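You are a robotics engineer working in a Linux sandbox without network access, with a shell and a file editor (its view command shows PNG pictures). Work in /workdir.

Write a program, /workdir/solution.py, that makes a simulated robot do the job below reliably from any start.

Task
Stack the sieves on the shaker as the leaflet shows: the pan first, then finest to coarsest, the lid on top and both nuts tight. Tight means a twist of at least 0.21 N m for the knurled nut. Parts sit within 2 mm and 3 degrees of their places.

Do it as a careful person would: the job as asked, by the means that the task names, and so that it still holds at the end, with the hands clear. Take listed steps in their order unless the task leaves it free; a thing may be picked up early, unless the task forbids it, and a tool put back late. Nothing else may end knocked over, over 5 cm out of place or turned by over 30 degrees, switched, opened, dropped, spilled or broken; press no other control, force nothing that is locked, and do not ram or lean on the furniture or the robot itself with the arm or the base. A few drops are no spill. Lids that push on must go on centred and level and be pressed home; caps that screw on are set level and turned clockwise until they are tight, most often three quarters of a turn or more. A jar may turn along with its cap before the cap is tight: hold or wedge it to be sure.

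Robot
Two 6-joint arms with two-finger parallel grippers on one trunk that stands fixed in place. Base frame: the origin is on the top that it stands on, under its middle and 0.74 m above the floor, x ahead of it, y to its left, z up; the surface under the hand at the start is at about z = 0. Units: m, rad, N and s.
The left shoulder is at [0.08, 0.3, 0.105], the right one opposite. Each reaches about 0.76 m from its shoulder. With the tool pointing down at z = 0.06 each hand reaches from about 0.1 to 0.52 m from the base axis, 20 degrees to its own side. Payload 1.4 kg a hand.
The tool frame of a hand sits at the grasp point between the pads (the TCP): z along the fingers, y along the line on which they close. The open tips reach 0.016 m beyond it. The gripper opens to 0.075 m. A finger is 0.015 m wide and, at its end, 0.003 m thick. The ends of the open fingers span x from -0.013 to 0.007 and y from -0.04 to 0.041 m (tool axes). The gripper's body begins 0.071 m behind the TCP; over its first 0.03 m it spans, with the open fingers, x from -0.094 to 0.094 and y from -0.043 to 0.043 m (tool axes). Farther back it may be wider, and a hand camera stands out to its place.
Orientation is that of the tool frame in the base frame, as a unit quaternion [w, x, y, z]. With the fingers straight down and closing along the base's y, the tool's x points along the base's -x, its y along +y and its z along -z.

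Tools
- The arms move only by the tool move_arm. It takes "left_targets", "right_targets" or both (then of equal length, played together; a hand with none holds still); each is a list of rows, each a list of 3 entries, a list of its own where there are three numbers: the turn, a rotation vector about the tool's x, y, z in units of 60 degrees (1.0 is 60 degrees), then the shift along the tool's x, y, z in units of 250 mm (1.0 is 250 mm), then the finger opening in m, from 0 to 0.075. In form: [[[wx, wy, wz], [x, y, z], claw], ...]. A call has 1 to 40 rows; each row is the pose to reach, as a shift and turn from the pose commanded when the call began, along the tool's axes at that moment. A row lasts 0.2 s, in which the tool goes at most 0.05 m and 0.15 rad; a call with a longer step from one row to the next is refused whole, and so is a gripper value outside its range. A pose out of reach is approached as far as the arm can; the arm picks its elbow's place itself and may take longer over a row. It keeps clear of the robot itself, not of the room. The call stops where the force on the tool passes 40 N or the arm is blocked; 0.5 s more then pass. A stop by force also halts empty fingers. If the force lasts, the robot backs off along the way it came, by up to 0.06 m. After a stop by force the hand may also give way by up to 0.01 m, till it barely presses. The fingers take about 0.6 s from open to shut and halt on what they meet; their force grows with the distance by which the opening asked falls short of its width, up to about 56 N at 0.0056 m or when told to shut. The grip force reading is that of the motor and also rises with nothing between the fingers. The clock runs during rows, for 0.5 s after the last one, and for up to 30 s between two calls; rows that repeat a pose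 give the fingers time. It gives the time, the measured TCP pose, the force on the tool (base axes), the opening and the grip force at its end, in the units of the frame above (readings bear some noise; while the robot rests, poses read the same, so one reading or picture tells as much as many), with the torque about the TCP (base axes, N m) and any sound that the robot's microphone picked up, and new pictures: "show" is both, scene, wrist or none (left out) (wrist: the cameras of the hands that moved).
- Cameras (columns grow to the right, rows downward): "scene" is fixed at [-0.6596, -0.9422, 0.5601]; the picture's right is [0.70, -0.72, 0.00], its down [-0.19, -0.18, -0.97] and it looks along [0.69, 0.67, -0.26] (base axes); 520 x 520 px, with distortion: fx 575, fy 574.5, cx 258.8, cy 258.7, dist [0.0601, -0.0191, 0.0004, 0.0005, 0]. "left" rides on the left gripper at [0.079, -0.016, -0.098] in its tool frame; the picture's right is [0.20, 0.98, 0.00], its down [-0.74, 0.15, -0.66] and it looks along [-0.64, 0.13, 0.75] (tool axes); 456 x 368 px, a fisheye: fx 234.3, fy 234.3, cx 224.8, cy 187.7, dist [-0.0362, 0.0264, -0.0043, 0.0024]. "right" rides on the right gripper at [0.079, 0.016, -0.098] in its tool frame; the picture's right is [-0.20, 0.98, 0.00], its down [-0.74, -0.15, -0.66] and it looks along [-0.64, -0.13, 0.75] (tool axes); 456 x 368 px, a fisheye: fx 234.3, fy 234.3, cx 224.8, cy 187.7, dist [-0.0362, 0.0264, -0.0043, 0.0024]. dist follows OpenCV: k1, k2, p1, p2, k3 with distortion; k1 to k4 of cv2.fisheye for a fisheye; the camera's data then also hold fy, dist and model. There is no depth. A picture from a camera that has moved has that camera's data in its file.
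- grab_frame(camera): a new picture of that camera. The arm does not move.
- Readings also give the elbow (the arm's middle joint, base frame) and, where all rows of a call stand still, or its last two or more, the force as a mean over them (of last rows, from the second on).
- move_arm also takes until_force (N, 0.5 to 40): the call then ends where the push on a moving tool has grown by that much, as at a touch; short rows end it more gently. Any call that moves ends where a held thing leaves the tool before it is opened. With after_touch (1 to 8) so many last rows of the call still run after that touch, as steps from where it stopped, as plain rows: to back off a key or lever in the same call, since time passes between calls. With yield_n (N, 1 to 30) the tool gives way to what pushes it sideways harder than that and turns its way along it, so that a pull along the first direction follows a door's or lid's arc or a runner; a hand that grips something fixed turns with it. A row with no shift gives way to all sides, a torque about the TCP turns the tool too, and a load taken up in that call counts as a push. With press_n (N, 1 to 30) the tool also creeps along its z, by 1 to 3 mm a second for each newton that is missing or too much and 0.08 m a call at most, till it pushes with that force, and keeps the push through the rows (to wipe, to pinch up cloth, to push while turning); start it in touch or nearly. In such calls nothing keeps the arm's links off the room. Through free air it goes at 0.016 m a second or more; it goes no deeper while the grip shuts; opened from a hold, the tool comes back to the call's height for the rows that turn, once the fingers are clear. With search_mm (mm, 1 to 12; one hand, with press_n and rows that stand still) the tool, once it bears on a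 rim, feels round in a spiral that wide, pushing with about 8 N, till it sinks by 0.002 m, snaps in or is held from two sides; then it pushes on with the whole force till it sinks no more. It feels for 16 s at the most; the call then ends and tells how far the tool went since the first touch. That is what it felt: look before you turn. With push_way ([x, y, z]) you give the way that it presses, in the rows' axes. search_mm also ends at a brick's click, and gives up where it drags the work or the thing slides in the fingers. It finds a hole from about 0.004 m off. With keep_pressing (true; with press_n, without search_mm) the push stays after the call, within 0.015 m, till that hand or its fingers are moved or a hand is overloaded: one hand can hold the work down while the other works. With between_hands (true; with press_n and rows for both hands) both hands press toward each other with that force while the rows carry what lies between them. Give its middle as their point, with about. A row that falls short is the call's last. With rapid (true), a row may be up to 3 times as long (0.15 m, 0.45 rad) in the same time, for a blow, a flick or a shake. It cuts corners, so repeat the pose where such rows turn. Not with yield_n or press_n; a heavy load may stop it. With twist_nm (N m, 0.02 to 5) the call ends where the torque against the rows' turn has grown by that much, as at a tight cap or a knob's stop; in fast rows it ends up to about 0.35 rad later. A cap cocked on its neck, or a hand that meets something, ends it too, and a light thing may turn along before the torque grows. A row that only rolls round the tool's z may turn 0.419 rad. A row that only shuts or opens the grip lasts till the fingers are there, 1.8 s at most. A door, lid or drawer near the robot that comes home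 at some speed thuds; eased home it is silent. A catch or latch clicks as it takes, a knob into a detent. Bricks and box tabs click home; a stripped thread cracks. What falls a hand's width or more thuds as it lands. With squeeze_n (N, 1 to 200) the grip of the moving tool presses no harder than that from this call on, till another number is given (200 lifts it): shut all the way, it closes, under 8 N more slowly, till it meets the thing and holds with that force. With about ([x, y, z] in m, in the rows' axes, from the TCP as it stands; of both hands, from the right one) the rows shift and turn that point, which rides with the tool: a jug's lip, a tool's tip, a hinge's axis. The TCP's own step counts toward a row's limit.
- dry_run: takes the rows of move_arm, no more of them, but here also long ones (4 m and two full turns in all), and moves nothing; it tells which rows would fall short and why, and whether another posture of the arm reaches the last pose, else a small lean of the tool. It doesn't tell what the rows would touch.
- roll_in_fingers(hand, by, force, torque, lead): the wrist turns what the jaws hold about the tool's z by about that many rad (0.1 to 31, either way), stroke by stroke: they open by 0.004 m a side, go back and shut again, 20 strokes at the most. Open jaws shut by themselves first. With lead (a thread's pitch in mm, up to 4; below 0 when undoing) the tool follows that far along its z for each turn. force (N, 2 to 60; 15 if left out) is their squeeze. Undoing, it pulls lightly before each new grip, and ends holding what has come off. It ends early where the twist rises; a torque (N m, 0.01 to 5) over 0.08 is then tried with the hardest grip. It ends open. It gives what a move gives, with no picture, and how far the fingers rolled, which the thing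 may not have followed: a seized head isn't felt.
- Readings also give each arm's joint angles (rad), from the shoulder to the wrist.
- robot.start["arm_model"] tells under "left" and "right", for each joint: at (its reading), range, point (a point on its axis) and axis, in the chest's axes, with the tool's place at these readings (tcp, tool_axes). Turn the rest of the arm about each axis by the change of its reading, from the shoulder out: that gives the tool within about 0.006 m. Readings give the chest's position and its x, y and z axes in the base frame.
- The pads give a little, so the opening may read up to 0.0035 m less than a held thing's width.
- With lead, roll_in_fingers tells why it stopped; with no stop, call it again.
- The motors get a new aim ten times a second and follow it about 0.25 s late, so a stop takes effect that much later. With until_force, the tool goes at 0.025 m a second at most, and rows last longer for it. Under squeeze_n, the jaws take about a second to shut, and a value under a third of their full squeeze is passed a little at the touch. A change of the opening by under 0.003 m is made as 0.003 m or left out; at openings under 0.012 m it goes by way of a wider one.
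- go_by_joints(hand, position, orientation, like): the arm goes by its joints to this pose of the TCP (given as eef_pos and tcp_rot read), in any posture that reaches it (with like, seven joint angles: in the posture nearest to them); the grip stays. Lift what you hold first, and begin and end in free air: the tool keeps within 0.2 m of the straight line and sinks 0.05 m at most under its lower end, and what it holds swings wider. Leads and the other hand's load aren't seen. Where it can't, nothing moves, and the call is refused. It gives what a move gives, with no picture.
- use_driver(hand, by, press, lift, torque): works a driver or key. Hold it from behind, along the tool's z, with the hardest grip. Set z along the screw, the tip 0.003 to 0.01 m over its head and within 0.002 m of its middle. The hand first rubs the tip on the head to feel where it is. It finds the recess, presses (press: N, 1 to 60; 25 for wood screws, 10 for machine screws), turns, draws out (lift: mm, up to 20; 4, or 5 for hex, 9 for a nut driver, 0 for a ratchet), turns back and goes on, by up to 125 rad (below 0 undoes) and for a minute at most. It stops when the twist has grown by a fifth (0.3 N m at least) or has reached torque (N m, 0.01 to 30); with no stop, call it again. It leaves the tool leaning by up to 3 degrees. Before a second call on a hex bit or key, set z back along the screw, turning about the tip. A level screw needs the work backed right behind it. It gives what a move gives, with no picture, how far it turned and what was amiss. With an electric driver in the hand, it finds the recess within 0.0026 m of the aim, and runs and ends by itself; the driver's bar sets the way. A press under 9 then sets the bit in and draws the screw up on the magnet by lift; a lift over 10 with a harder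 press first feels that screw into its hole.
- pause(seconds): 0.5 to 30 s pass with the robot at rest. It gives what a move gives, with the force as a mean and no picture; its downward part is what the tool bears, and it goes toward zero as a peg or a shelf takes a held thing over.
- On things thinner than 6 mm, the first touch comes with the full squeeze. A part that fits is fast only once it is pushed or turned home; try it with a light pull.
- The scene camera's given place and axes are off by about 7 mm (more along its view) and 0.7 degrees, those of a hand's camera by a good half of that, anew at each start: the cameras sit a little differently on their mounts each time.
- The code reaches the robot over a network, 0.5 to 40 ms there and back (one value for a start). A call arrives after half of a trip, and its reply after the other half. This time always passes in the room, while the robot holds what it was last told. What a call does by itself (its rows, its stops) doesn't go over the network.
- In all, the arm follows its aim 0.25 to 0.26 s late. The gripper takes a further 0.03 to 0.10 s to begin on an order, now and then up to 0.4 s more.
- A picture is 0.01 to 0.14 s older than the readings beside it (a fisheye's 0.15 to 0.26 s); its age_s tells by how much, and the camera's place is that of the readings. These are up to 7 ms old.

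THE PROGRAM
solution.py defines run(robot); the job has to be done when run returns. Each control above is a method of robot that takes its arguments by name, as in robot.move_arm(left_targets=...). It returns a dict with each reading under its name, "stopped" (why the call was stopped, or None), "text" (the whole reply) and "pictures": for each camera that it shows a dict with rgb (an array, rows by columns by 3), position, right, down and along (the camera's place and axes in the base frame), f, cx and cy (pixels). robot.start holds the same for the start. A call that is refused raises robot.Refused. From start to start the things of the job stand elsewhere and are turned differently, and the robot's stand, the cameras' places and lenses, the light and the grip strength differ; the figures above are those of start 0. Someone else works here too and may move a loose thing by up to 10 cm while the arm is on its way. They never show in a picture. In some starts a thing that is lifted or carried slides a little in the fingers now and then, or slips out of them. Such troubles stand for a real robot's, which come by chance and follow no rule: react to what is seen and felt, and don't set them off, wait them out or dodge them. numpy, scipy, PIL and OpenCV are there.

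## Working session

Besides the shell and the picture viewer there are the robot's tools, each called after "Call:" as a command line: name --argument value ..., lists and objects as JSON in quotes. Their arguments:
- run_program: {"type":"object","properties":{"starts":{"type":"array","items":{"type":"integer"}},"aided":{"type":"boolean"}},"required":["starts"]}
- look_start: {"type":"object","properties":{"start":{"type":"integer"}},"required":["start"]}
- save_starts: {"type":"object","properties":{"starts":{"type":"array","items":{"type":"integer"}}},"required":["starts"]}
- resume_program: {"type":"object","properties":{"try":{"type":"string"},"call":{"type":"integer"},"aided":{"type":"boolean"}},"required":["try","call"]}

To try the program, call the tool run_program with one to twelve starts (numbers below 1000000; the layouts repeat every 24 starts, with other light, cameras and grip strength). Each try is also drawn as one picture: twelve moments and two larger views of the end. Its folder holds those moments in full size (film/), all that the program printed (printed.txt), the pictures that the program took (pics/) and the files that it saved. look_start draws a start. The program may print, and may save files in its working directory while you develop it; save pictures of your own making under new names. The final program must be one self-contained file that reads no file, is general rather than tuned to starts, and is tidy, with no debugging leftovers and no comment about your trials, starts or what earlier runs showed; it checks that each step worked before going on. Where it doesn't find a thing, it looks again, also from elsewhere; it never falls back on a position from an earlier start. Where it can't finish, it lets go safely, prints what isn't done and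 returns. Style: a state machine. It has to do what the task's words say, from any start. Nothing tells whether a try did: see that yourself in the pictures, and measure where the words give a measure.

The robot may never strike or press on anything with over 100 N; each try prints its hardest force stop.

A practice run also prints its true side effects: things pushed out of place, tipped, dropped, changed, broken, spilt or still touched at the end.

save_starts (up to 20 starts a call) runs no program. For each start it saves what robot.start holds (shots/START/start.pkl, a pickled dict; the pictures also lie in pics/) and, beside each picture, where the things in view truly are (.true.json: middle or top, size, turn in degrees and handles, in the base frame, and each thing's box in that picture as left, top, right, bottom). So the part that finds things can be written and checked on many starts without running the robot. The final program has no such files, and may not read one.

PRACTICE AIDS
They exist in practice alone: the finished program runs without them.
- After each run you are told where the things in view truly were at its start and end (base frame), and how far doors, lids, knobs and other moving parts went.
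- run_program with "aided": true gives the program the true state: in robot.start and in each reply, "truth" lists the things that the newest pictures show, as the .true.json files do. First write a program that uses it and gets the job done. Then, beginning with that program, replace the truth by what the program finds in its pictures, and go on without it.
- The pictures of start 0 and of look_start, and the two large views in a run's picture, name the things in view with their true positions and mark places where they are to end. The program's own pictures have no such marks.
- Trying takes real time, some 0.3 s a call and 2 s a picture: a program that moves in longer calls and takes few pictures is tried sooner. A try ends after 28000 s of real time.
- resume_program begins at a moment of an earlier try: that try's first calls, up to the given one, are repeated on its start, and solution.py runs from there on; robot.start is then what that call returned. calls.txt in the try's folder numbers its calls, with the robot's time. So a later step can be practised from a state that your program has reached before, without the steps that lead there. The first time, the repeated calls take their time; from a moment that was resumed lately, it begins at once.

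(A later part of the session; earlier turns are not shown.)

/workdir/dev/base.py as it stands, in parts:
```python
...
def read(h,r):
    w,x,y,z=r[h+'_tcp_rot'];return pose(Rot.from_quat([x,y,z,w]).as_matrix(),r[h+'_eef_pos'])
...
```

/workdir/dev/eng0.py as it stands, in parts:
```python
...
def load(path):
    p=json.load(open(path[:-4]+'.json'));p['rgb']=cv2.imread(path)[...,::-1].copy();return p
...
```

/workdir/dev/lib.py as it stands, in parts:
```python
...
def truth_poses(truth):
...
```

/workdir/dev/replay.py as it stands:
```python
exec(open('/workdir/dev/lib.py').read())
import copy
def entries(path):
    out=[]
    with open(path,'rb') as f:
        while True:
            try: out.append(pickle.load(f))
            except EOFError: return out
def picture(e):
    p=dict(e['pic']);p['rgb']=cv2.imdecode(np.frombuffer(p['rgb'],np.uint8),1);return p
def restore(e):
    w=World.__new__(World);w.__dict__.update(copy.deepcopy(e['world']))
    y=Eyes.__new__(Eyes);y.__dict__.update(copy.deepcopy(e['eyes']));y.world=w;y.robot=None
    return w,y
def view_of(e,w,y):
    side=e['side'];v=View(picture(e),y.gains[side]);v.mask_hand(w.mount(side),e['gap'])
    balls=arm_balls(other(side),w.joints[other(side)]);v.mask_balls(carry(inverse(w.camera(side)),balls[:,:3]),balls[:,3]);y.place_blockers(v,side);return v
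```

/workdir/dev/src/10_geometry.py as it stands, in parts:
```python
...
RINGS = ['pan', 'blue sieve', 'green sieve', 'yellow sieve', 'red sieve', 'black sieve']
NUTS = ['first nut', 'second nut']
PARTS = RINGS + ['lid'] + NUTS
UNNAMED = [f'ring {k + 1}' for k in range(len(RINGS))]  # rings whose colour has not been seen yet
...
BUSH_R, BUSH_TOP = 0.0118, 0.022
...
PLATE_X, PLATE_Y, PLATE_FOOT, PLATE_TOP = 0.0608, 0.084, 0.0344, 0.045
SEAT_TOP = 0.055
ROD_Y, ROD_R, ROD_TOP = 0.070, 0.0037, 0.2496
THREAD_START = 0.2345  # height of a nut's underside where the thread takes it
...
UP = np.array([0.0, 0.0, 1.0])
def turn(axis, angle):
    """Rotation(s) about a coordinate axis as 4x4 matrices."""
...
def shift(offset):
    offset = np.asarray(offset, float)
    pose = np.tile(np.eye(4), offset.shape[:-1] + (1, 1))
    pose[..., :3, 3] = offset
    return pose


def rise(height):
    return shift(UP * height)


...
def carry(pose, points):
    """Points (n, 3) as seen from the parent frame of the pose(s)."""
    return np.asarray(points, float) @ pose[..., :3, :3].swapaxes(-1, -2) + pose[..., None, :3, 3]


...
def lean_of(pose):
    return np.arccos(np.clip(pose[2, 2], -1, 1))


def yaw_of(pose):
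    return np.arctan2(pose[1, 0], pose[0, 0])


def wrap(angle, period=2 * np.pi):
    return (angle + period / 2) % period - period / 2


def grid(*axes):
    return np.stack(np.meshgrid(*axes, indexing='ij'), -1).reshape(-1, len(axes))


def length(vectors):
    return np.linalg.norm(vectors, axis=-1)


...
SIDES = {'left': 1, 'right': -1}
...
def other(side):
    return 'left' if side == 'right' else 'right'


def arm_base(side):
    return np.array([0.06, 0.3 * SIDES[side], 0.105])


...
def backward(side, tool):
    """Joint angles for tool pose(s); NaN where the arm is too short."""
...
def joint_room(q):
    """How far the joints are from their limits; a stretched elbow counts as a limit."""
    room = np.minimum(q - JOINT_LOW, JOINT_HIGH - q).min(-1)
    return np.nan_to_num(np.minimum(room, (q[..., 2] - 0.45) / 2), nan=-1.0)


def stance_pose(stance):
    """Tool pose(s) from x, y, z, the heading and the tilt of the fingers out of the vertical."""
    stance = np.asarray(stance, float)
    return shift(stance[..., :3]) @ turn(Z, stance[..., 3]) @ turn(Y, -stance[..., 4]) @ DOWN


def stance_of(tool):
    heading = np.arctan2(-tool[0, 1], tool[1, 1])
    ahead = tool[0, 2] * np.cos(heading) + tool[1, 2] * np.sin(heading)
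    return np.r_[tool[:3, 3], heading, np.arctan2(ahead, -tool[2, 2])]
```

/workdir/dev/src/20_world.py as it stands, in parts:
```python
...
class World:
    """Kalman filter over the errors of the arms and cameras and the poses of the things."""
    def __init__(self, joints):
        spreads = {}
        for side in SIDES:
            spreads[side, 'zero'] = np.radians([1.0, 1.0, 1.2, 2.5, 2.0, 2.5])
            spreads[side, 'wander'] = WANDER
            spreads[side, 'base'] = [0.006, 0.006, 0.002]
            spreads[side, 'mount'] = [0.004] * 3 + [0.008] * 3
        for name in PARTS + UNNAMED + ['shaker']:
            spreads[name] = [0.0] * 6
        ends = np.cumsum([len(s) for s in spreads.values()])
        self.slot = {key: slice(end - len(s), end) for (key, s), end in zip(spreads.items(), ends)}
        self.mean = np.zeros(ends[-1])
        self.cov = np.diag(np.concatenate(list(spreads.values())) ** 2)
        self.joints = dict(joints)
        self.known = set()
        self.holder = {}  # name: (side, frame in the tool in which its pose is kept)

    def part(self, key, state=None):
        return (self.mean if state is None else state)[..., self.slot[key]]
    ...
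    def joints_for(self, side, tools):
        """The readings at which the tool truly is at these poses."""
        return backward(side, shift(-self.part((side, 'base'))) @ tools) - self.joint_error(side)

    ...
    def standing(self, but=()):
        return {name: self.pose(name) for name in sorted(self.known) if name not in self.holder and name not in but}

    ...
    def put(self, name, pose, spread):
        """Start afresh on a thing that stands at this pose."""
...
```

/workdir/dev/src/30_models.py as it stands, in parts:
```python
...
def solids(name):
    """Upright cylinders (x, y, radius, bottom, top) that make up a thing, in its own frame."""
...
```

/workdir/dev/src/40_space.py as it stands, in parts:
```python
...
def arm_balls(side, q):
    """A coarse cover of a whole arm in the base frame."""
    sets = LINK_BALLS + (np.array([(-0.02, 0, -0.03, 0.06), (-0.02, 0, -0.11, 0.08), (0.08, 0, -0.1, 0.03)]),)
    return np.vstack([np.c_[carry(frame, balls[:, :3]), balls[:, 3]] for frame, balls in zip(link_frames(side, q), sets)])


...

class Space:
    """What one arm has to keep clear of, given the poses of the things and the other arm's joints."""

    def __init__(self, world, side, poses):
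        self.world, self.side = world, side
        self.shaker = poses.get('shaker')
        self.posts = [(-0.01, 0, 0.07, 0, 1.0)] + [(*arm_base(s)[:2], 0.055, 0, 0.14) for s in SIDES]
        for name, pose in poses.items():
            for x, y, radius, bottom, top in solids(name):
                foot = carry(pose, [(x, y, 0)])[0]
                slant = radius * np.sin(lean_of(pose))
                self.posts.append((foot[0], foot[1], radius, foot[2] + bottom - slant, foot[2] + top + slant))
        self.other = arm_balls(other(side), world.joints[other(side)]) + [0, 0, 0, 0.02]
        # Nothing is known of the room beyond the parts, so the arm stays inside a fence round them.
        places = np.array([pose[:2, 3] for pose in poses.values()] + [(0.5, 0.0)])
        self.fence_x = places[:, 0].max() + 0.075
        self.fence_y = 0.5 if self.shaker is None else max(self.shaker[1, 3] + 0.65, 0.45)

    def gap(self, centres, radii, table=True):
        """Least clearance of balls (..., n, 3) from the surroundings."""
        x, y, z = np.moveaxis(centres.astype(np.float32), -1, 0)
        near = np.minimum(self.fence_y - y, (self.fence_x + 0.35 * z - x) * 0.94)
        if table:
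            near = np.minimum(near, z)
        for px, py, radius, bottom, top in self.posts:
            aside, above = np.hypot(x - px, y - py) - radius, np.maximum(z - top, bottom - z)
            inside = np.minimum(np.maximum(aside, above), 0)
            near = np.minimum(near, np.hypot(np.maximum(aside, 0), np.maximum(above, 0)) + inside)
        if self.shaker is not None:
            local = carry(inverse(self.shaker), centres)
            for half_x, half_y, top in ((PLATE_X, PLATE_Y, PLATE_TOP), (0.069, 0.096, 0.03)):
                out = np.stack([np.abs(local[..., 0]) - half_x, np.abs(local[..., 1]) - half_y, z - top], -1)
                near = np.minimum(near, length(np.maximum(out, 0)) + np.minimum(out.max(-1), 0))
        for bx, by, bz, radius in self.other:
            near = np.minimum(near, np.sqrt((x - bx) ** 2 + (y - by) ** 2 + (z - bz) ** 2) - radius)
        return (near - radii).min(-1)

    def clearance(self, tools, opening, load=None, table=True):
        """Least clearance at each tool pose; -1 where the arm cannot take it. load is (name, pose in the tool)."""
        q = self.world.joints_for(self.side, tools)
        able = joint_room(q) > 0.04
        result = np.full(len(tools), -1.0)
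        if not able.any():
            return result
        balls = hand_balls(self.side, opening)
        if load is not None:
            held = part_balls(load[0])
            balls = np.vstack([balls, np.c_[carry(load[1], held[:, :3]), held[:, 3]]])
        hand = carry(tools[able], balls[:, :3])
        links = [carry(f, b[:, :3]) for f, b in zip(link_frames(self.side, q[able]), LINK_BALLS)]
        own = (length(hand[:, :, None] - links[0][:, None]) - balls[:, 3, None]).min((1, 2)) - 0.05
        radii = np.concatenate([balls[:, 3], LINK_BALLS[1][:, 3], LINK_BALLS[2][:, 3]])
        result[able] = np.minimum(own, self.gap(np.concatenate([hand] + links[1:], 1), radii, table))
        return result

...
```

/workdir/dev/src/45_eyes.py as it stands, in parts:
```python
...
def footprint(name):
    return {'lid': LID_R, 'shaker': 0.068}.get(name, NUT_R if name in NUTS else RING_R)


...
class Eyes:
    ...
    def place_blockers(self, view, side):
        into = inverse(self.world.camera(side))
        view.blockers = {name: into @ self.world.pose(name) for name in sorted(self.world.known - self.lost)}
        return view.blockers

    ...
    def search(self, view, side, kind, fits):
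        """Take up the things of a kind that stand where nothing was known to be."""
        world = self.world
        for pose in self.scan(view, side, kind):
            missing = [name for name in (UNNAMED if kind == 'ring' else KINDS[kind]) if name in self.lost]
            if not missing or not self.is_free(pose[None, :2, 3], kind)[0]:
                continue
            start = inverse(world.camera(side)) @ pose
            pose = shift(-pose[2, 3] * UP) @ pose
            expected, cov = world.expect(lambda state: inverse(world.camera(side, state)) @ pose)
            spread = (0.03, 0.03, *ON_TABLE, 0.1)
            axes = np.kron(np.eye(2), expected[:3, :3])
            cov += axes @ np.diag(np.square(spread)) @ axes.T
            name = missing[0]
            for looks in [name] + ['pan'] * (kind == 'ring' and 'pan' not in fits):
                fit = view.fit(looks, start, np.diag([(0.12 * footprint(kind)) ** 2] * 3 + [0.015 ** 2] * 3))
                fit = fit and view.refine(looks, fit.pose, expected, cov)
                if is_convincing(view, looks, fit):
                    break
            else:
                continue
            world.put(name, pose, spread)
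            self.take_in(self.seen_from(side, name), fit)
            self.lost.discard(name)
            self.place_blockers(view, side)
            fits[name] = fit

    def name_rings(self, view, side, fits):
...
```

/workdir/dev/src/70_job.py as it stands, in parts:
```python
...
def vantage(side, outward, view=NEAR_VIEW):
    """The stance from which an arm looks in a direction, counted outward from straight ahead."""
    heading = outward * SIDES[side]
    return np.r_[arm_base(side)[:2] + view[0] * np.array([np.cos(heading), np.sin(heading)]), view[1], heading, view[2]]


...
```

```bash
cd /workdir
python - <<'EOF'
p='dev/src/10_geometry.py';s=open(p).read()
s=s.replace("""SEAT_TOP = 0.055
""","""PAN_SEAT, RING_PITCH, LID_SEAT = 0.047, 0.026, 0.205
""")
open(p,'w').write(s)
p='dev/src/20_world.py';s=open(p).read()
s=s.replace("""        self.holder = {}  # name: (side, frame in the tool in which its pose is kept)
""","""        self.holder = {}  # name: (side, frame in the tool in which its pose is kept)
        self.sites = []  # where things have been seen to stand
""")
open(p,'w').write(s)
p='dev/src/45_eyes.py';s=open(p).read()
s=s.replace("""            self.lost.discard(name)
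            self.place_blockers(view, side)
            fits[name] = fit
""","""            world.sites.append(world.pose(name)[:2, 3])
            self.lost.discard(name)
            self.place_blockers(view, side)
            fits[name] = fit
""")
open(p,'w').write(s)
p='dev/src/40_space.py';s=open(p).read()
old=s[s.index("class Space:"):s.index("        for px, py, radius, bottom, top in self.posts:")]
new='''class Space:
    """What one arm has to keep clear of, given the poses of the things and the other arm's joints."""

    def __init__(self, world, side, poses, other_joints=None, floor=0.04):
        self.world, self.side = world, side
        self.floor = floor  # things may have been moved, so the arms travel above them all
        self.shaker = poses.get('shaker')
        self.posts = [(-0.01, 0, 0.07, 0, 1.0)] + [(*arm_base(s)[:2], 0.055, 0, 0.14) for s in SIDES]
        for name, pose in poses.items():
            for x, y, radius, bottom, top in solids(name):
                foot = carry(pose, [(x, y, 0)])[0]
                slant = radius * np.sin(lean_of(pose))
                self.posts.append((foot[0], foot[1], radius, foot[2] + bottom - slant, foot[2] + top + slant))
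        joints = world.joints[other(side)] if other_joints is None else other_joints
        self.other = arm_balls(other(side), joints) + [0, 0, 0, 0.02]
        # Nothing is known of the room beyond the parts, so the arm stays inside a fence round them.
        self.fence_rows = np.linspace(-0.8, 0.8, 81)
        self.fence_x = np.max([np.full(81, 0.51)] + [x + 0.085 - (np.abs(self.fence_rows - y) - 0.1).clip(0)
                                                     for x, y in world.sites], 0)
        self.fence_y = 0.5 if self.shaker is None else max(self.shaker[1, 3] + 0.66, 0.45)

    def gap(self, centres, radii):
        """Least clearance of balls (..., n, 3) from the surroundings."""
        x, y, z = np.moveaxis(centres.astype(np.float32), -1, 0)
        ahead = np.interp(y, self.fence_rows, self.fence_x) + 0.35 * z - x
        near = np.minimum(np.minimum(self.fence_y - y, 0.94 * ahead), z - self.floor).astype(np.float32)
'''
s=s.replace(old,new)
s=s.replace("def clearance(self, tools, opening, load=None, table=True):","def clearance(self, tools, opening, load=None):").replace("radii, table))","radii))")
open(p,'w').write(s)
EOF
cat > dev/src/60_plans.py <<'EOF'
# ------------------------------------------------------------------ how to hold a part

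HEADINGS = np.arange(72) * np.pi / 36 - np.pi
LIFT = 0.07  # height over its grasp from which a part on the table is approached, and to which it is raised
ROOMY, CRAMPED = 0.55, 0.25  # ease of a plan that is taken at once, and of one that is not taken at all


@dataclass
class Handling:
    tilts: tuple  # of the fingers; the best comes first
    walls: tuple  # on which side of the part's middle the fingers may close
    opening: float  # of the fingers as they come down
    release: float  # of the fingers as they leave
    width: float  # what the fingers read with the part between them
    squeeze: float
    hover: float  # height over its seat at which the part is lined up
    front: float  # how far in front of its seat the straight way in begins


RING_HANDLING = Handling((0.62, 0.78, 0.47, 0.3, 0.1, -0.2), (1, -1), 0.028, 0.018, 0.0026, 200, 0.015, 0.07)
LID_HANDLING = Handling((0.72, 0.84, 0.6, 0.45, 0.2, -0.1), (0,), 0.045, 0.045, 0.0251, 200, 0.045, 0.05)
NUT_HANDLING = Handling((0.6, 0.7, 0.47, 0.3, 0.1, -0.2), (0,), 0.048, 0.045, 0.027, 30, 0.021, 0.03)


def handling(name):
    return NUT_HANDLING if name in NUTS else LID_HANDLING if name == 'lid' else RING_HANDLING


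def grasp_pose(name, tilt, wall):
    """The tool in the frame of a part, at heading 0: rings are held by the wall, the lid by its knob."""
    if name in RINGS:
        return stance_pose([-0.002 - 0.003 * tilt, wall * 0.051, 0.0305, 0, tilt])
    height, pad = (0.028, (0, 0, 0.008)) if name == 'lid' else (0.0115, (0.001, 0, 0.010))
    return stance_pose([0, 0, height, 0, tilt]) @ shift(-np.array(pad))


def holding(pose, heading, grasp):
    """The tool pose(s) for a grasp of a part at this pose."""
    return pose @ turn(Z, heading - yaw_of(pose)) @ grasp


def seat_in_shaker(name, rod=0):
    if name in RINGS:
        return rise(PAN_SEAT + RING_PITCH * RINGS.index(name))
    return rise(LID_SEAT) @ turn(Z, np.pi / 2) if name == 'lid' else shift([0, rod * ROD_Y, THREAD_START])


def way_in(name):
    """Offsets from its seat, in the shaker's axes, through which a part comes in."""
    how = handling(name)
    return np.array([(-how.front, 0, how.hover + 0.014), (0, 0, how.hover + 0.014), (0, 0, how.hover)])


def way_up(pose):
    """Offsets through which a part is approached and raised, on the table or on the shaker."""
    return np.outer((0, 0.03, LIFT) if pose[2, 3] < 0.03 else (0.012, 0.025, 0.04), UP)


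@dataclass
class Plan:
    name: str
    side: str
    grasp: np.ndarray
    heading: float  # of the hand as it takes the part
    place_heading: float
    ease: float  # 1 with ample clearance and room in the joints, 0 with none
    rod: int = 0  # the rod that a nut goes on
    spot: np.ndarray = None  # where on the table the part is put down on the way, to be taken anew


class Planner:
    """Weighs all grasps of one part; idle holds the joints of each arm while the other one works."""

    def __init__(self, world, name, idle):
        self.world, self.name, self.how = world, name, handling(name)
        self.things = world.standing([name])
        self.grasps = [(side, tilt, wall) for side in SIDES for tilt in self.how.tilts for wall in self.how.walls]
        self.spaces = {side: Space(world, side, self.things, idle[other(side)], floor=-1) for side in SIDES}

    def ease(self, side, tools, opening):
        """The least ease along ways of tool poses (way, step, 4, 4)."""
        room = joint_room(self.world.joints_for(side, tools)).min(1)
        ease = np.minimum(room / 0.3, 1)
        able = ease > 0.15
        if able.any():
            clear = self.spaces[side].clearance(tools[able].reshape(-1, 4, 4), opening)
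            ease[able] = np.minimum(ease[able], clear.reshape(able.sum(), -1).min(1) / 0.025)
        return ease

    def rate(self, pose, offsets):
        """The ease of each grasp at each heading, for a part at this pose."""
        return np.array([self.ease(side, shift(offsets) @ holding(pose, HEADINGS, grasp_pose(self.name, tilt, wall))[:, None],
                                   self.how.opening) for side, tilt, wall in self.grasps])

    def rate_seat(self, rod):
        shaker = self.things['shaker']
        offsets = np.vstack([way_in(self.name), (0, 0, 0.014), (0, 0, 0.04)]) @ shaker[:3, :3].T
        return self.rate(shaker @ seat_in_shaker(self.name, rod), offsets)

    def pair(self, take, put):
        """For each turn of the part on the way: the best merit, its ease, and its grasp and heading."""
        count = len(HEADINGS)
        smooth_take, smooth_put = (sum(np.roll(ease.clip(0), k, 1) for k in range(-4, 5)) / 9 for ease in (take, put))
        turned = (np.arange(count)[:, None] + np.arange(count)) % count
        ease = np.minimum(take[:, :, None], put[:, turned])
        odd_tilt = np.array([abs(tilt - self.how.tilts[0]) for _, tilt, _ in self.grasps])
        merit = ease + 0.15 * (smooth_take[:, :, None] + smooth_put[:, turned]) - 0.4 * odd_tilt[:, None, None]
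        merit = np.where(ease > CRAMPED, merit, ease - 1).reshape(-1, count)
        best = merit.argmax(0)
        return merit[best, np.arange(count)], ease.reshape(-1, count)[best, np.arange(count)], *np.divmod(best, count)

    def plan(self, pairing, turn_by, **where):
        _, ease, grasp, heading = (column[turn_by] for column in pairing)
        side, tilt, wall = self.grasps[grasp]
        return Plan(self.name, side, grasp_pose(self.name, tilt, wall), HEADINGS[heading],
                    HEADINGS[(heading + turn_by) % len(HEADINGS)], ease, **where)

    def free_spots(self, near):
        """Bare places in the middle of the table, nearest first."""
        spots = grid(np.arange(0.14, 0.43, 0.04), np.arange(-0.4, 0.41, 0.04))
        spots = spots[np.abs(spots[:, 1] - self.things['shaker'][1, 3]) < 0.45]
        radius = ROD_Y + BUSH_R if self.name == 'lid' else footprint(self.name)
        space = Space(self.world, 'left', self.things, floor=-1)
        space.other = []
        spots = spots[space.gap(np.c_[spots, np.full(len(spots), 0.02)][:, None], radius) > 0.03]
        return spots[np.argsort(length(spots - near))]

    def best(self, rods=(0,)):
        """The best way to get the part to its seat, or else to a spot from where it can get there; None if there is none."""
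        pose, shaker = self.world.pose(self.name), self.things['shaker']
        count = len(HEADINGS)
        left_to_turn = wrap(yaw_of(shaker @ seat_in_shaker('lid')) - yaw_of(pose) - (HEADINGS + np.pi), np.pi)
        wrong_turn = 9 * (np.abs(left_to_turn) > np.pi / count) * (self.name == 'lid')
        take, seats, plans = self.rate(pose, way_up(pose)), {rod: self.rate_seat(rod) for rod in rods}, []
        for rod, seat in seats.items():
            pairing = self.pair(take, seat)
            turn_by = (pairing[0] - wrong_turn).argmax()
            plans.append((pairing[0][turn_by] + 0.25, self.plan(pairing, turn_by, rod=rod)))
        middle = (pose[:2, 3] + shaker[:2, 3]) / 2
        for spot in self.free_spots(middle)[:40] if max(plan.ease for _, plan in plans) < ROOMY else ():
            there = shift([*spot, 0])
            rating = self.rate(there, way_up(there))
            first, second = self.pair(take, rating), self.pair(rating, np.max(list(seats.values()), 0))
            merit = np.minimum(first[0][:, None], second[0]) - wrong_turn[(np.arange(count)[:, None] + np.arange(count)) % count]
            turn_by, then_by = np.unravel_index((merit + 0.01 * (first[0][:, None] + second[0])).argmax(), merit.shape)
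            plan = self.plan(first, turn_by, spot=spot)
            plan.ease = min(plan.ease, second[1][then_by])
            plans.append((merit[turn_by, then_by], plan))
            if plan.ease > 0.8:
                break
        plan = max(plans, key=lambda entry: entry[0])[1]
        return plan if plan.ease > CRAMPED else None


EOF
cat > dev/t34.py <<'EOF'
exec(open('/workdir/dev/lib.py').read())
SH={0:(.368,.010),1:(.36,.105),2:(.320,.112),3:(.37,.207),4:(.374,.209),5:(.37,.01),6:(.369,-.184),7:(.374,.105),8:(.365,.062),9:(.37,.01),10:(.37,-.04),11:(.373,.11),12:(.374,.212),13:(.378,.109),14:(.36,.01),15:(.372,.31),16:(.369,-.091),17:(.37,.209),18:(.36,.01),19:(.37,.06),20:(.361,.103),21:(.38,-.09),22:(.355,.11),23:(.37,.01)}
def layout(st):
    T={};nuts=[]
    for f in glob.glob(f'/workdir/shots/{st}/pics/*.true.json'):
        tr=json.load(open(f));tr=tr if isinstance(tr,list) else tr.get('things',tr)
        for n,P in truth_poses(tr).items():
            if n in NUTS:
                if all(length(P[:2,3]-Q[:2,3])>.01 for Q in nuts): nuts.append(P)
            else: T[n]=P
    T.update(zip(NUTS,nuts));return T
def mkworld(st):
    w=World({s:np.zeros(6) for s in SIDES})
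    for s in SIDES: w.joints[s]=backward(s,stance_pose(vantage(s,.8 if SH[st][1]>-.1 or s=='right' else .2)))
    for n,P in layout(st).items(): w.put(n,P,[0]*6);w.sites.append(P[:2,3])
    w.put('shaker',shift([*SH[st],0]),[0]*6);return w
if __name__=='__main__':
  for st in map(int,sys.argv[1:]):
    w=mkworld(st);rods=[1,-1];out=f'{st}:';t=time.time()
    for n in PARTS:
        if n not in w.known: continue
        for k in range(3):
            p=Planner(w,n,w.joints).best(rods if n in NUTS else (0,))
            if p is None: out+=f' {n[:3]}:NONE';break
            out+=f' {n[:3]}:{p.side[0].upper()}{stance_of(p.grasp)[4]:.1f}/{p.ease:.1f}'+('' if p.spot is None else f'>{p.spot.round(2)}')
            if p.spot is None: break
            w.put(n,shift([*p.spot,0])@turn(Z,yaw_of(w.pose(n))+p.place_heading-p.heading),[0]*6)
        rod=p.rod if p else (rods[0] if n in NUTS else 0)
        w.put(n,w.pose('shaker')@seat_in_shaker(n,rod),[0]*6)
        if rod: rods.remove(rod)
    print(out,f'{time.time()-t:.0f}s',flush=True)
EOF
export OMP_NUM_THREADS=1 OPENBLAS_NUM_THREADS=1; time (python dev/t34.py $(seq 0 11) > /tmp/a.txt &  python dev/t34.py $(seq 12 23) > /tmp/b.txt; wait); cat /tmp/a.txt /tmp/b.txt
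```

```text
0: pan:R0.6/1.0 blu:R0.6/0.8 gre:R0.6/0.8 yel:L0.6/0.8 red:L0.6/0.8 bla:L0.6/0.8 lid:R0.8/1.0 fir:R0.7/0.7 sec:L0.7/0.7 2s
1: pan:R0.6/1.0 blu:L0.6/0.8 gre:L0.6/0.8 yel:L0.6/0.8 red:L0.6/0.8 bla:L0.6/0.8 lid:R0.7/1.0>[ 0.42 -0.16] lid:L0.8/1.0 fir:L0.7/0.7 sec:L0.7/0.7 2s
2: pan:R0.6/1.0 blu:L0.6/0.8 gre:R0.6/0.8 yel:L0.6/0.8 red:L0.6/0.8 bla:L0.6/0.8 lid:L0.8/1.0 fir:L0.7/0.7 sec:L0.7/0.7 2s
3: pan:L0.6/1.0 blu:L0.8/0.9 gre:L0.6/0.8 yel:L0.6/0.8 red:L0.6/0.8 bla:L0.6/0.8 lid:R0.7/1.0>[ 0.42 -0.04] lid:L0.8/1.0 fir:L0.7/0.7 sec:L0.7/0.7 2s
4: pan:L0.6/1.0 blu:L0.6/0.8 gre:L0.6/0.8 yel:L0.6/0.8 red:L0.6/0.8 bla:L0.6/0.8 lid:L0.8/1.0 fir:R0.7/0.4>[0.22 0.24] fir:L0.7/0.7 sec:L0.7/0.7 4s
5: pan:R0.6/1.0 blu:L0.6/0.8 gre:R0.6/0.8 yel:R0.8/0.8>[0.3 0.2] yel:L0.6/0.8 red:L0.6/0.8 bla:L0.6/0.8 lid:R0.8/1.0 fir:L0.7/0.7 sec:R0.7/0.7 2s
6: pan:R0.6/1.0 blu:R0.6/0.8 gre:R0.6/0.8 yel:R0.8/0.7 red:R0.6/0.8 bla:R0.6/0.8 lid:R0.8/1.0 fir:R0.7/0.7 sec:R0.7/0.7 1s
7: pan:R0.6/1.0 blu:L0.6/0.8 gre:R0.6/0.8 yel:L0.6/0.8 red:L0.6/0.8 bla:L0.6/0.8 lid:R0.7/1.0>[ 0.42 -0.12] lid:L0.7/1.0 fir:L0.7/0.7 sec:L0.7/0.7 2s
8: pan:R0.6/1.0 blu:L0.6/0.8 gre:R0.6/0.8 yel:L0.6/0.8 red:L0.6/0.8 bla:L0.6/0.8 lid:R0.8/0.8 fir:R0.7/0.7 sec:L0.7/0.7 2s
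9: pan:R0.6/1.0 blu:R0.6/0.8 gre:R0.6/0.8 yel:L0.6/0.8 red:L0.6/0.8 bla:L0.6/0.8 lid:R0.8/1.0 fir:R0.7/0.7 1s
10: pan:R0.6/1.0 blu:L0.6/0.8 gre:L0.6/0.8 yel:L0.6/0.8 red:L0.6/0.8 bla:L0.8/0.9 lid:R0.8/1.0 fir:R0.7/0.7 sec:L0.7/0.7 2s
11: pan:R0.6/1.0 blu:L0.6/0.8 gre:L0.6/0.8 yel:L0.6/0.8 red:L0.6/0.8 bla:L0.6/0.8 lid:R0.7/1.0>[ 0.42 -0.12] lid:L0.7/1.0 fir:L0.7/0.7 sec:L0.7/0.7 2s
12: pan:R0.8/0.9 blu:L0.6/0.8 gre:L0.6/0.8 yel:L0.6/0.8 red:L0.6/0.8 bla:L0.6/0.8 lid:L0.8/1.0 fir:L0.7/0.7 sec:L0.7/0.7 2s
13: pan:R0.6/1.0 blu:L0.6/0.8 gre:L0.6/0.8 yel:L0.6/0.8 red:L0.6/0.8 bla:L0.6/0.8 lid:R0.7/1.0>[ 0.42 -0.16] lid:L0.8/1.0 fir:R0.7/0.7>[0.26 0.16] fir:L0.7/0.7 sec:L0.7/0.7 4s
14: pan:R0.6/1.0 blu:L0.6/0.8 gre:R0.6/0.8 yel:L0.6/0.8 red:L0.6/0.8 bla:L0.6/0.8 lid:R0.8/1.0 fir:L0.7/0.7 sec:R0.7/0.7 2s
15: pan:L0.6/1.0 blu:L0.6/0.8 gre:L0.6/0.8 yel:L0.8/0.9 red:L0.6/0.8 bla:L0.6/0.8 lid:L0.8/1.0 fir:L0.7/0.7 1s
16: pan:R0.6/1.0 blu:L0.6/0.8 gre:R0.6/0.8 yel:L0.6/0.8 red:L0.8/0.9 bla:L0.8/0.9 lid:R0.7/1.0 fir:R0.7/0.7 sec:R0.7/0.7 1s
17: pan:L0.6/1.0 blu:L0.6/0.8 gre:L0.6/0.8 yel:L0.6/0.8 red:L0.6/0.8 bla:L0.6/0.8 lid:L0.8/1.0 fir:L0.7/0.7 sec:L0.7/0.7 1s
18: pan:R0.6/1.0 blu:R0.6/0.8 gre:R0.6/0.8 yel:L0.6/0.8 red:L0.6/0.8 bla:L0.6/0.8 lid:R0.8/1.0 fir:L0.7/0.7 sec:R0.7/0.7 1s
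19: pan:R0.6/1.0 blu:R0.6/0.8 gre:R0.6/0.8 yel:L0.6/0.8 red:L0.6/0.8 bla:L0.6/0.8 lid:R0.8/0.8 fir:L0.7/0.7 sec:R0.7/0.7 1s
20: pan:R0.6/1.0 blu:L0.8/0.7 gre:L0.6/0.8 yel:L0.6/0.8 red:L0.6/0.8 bla:L0.6/0.8 lid:R0.7/1.0>[ 0.42 -0.12] lid:L0.7/1.0 fir:L0.7/0.7 sec:L0.7/0.7 2s
21: pan:R0.6/1.0 blu:R0.6/0.8 gre:R0.6/0.8 yel:L0.6/0.8 red:R0.6/0.8 bla:L0.8/0.9 lid:R0.8/1.0 fir:L0.6/0.7>[0.38 0.08] fir:R0.7/0.7 sec:R0.7/0.7 4s
22: pan:R0.6/1.0 blu:L0.6/0.8 gre:R0.6/0.8 yel:L0.6/0.8 red:L0.6/0.8 bla:L0.6/0.8 lid:L0.8/0.7 fir:L0.7/0.7 sec:R0.6/0.7>[ 0.38 -0.08] sec:L0.7/0.7 5s
23: pan:R0.6/1.0 blu:R0.6/0.8 gre:R0.6/0.8 yel:L0.6/0.8 red:L0.6/0.8 bla:L0.6/0.8 lid:R0.8/1.0 fir:R0.7/0.7 sec:L0.7/0.7 2s
real	0m27.243s
user	0m47.645s
sys	0m1.059s
```

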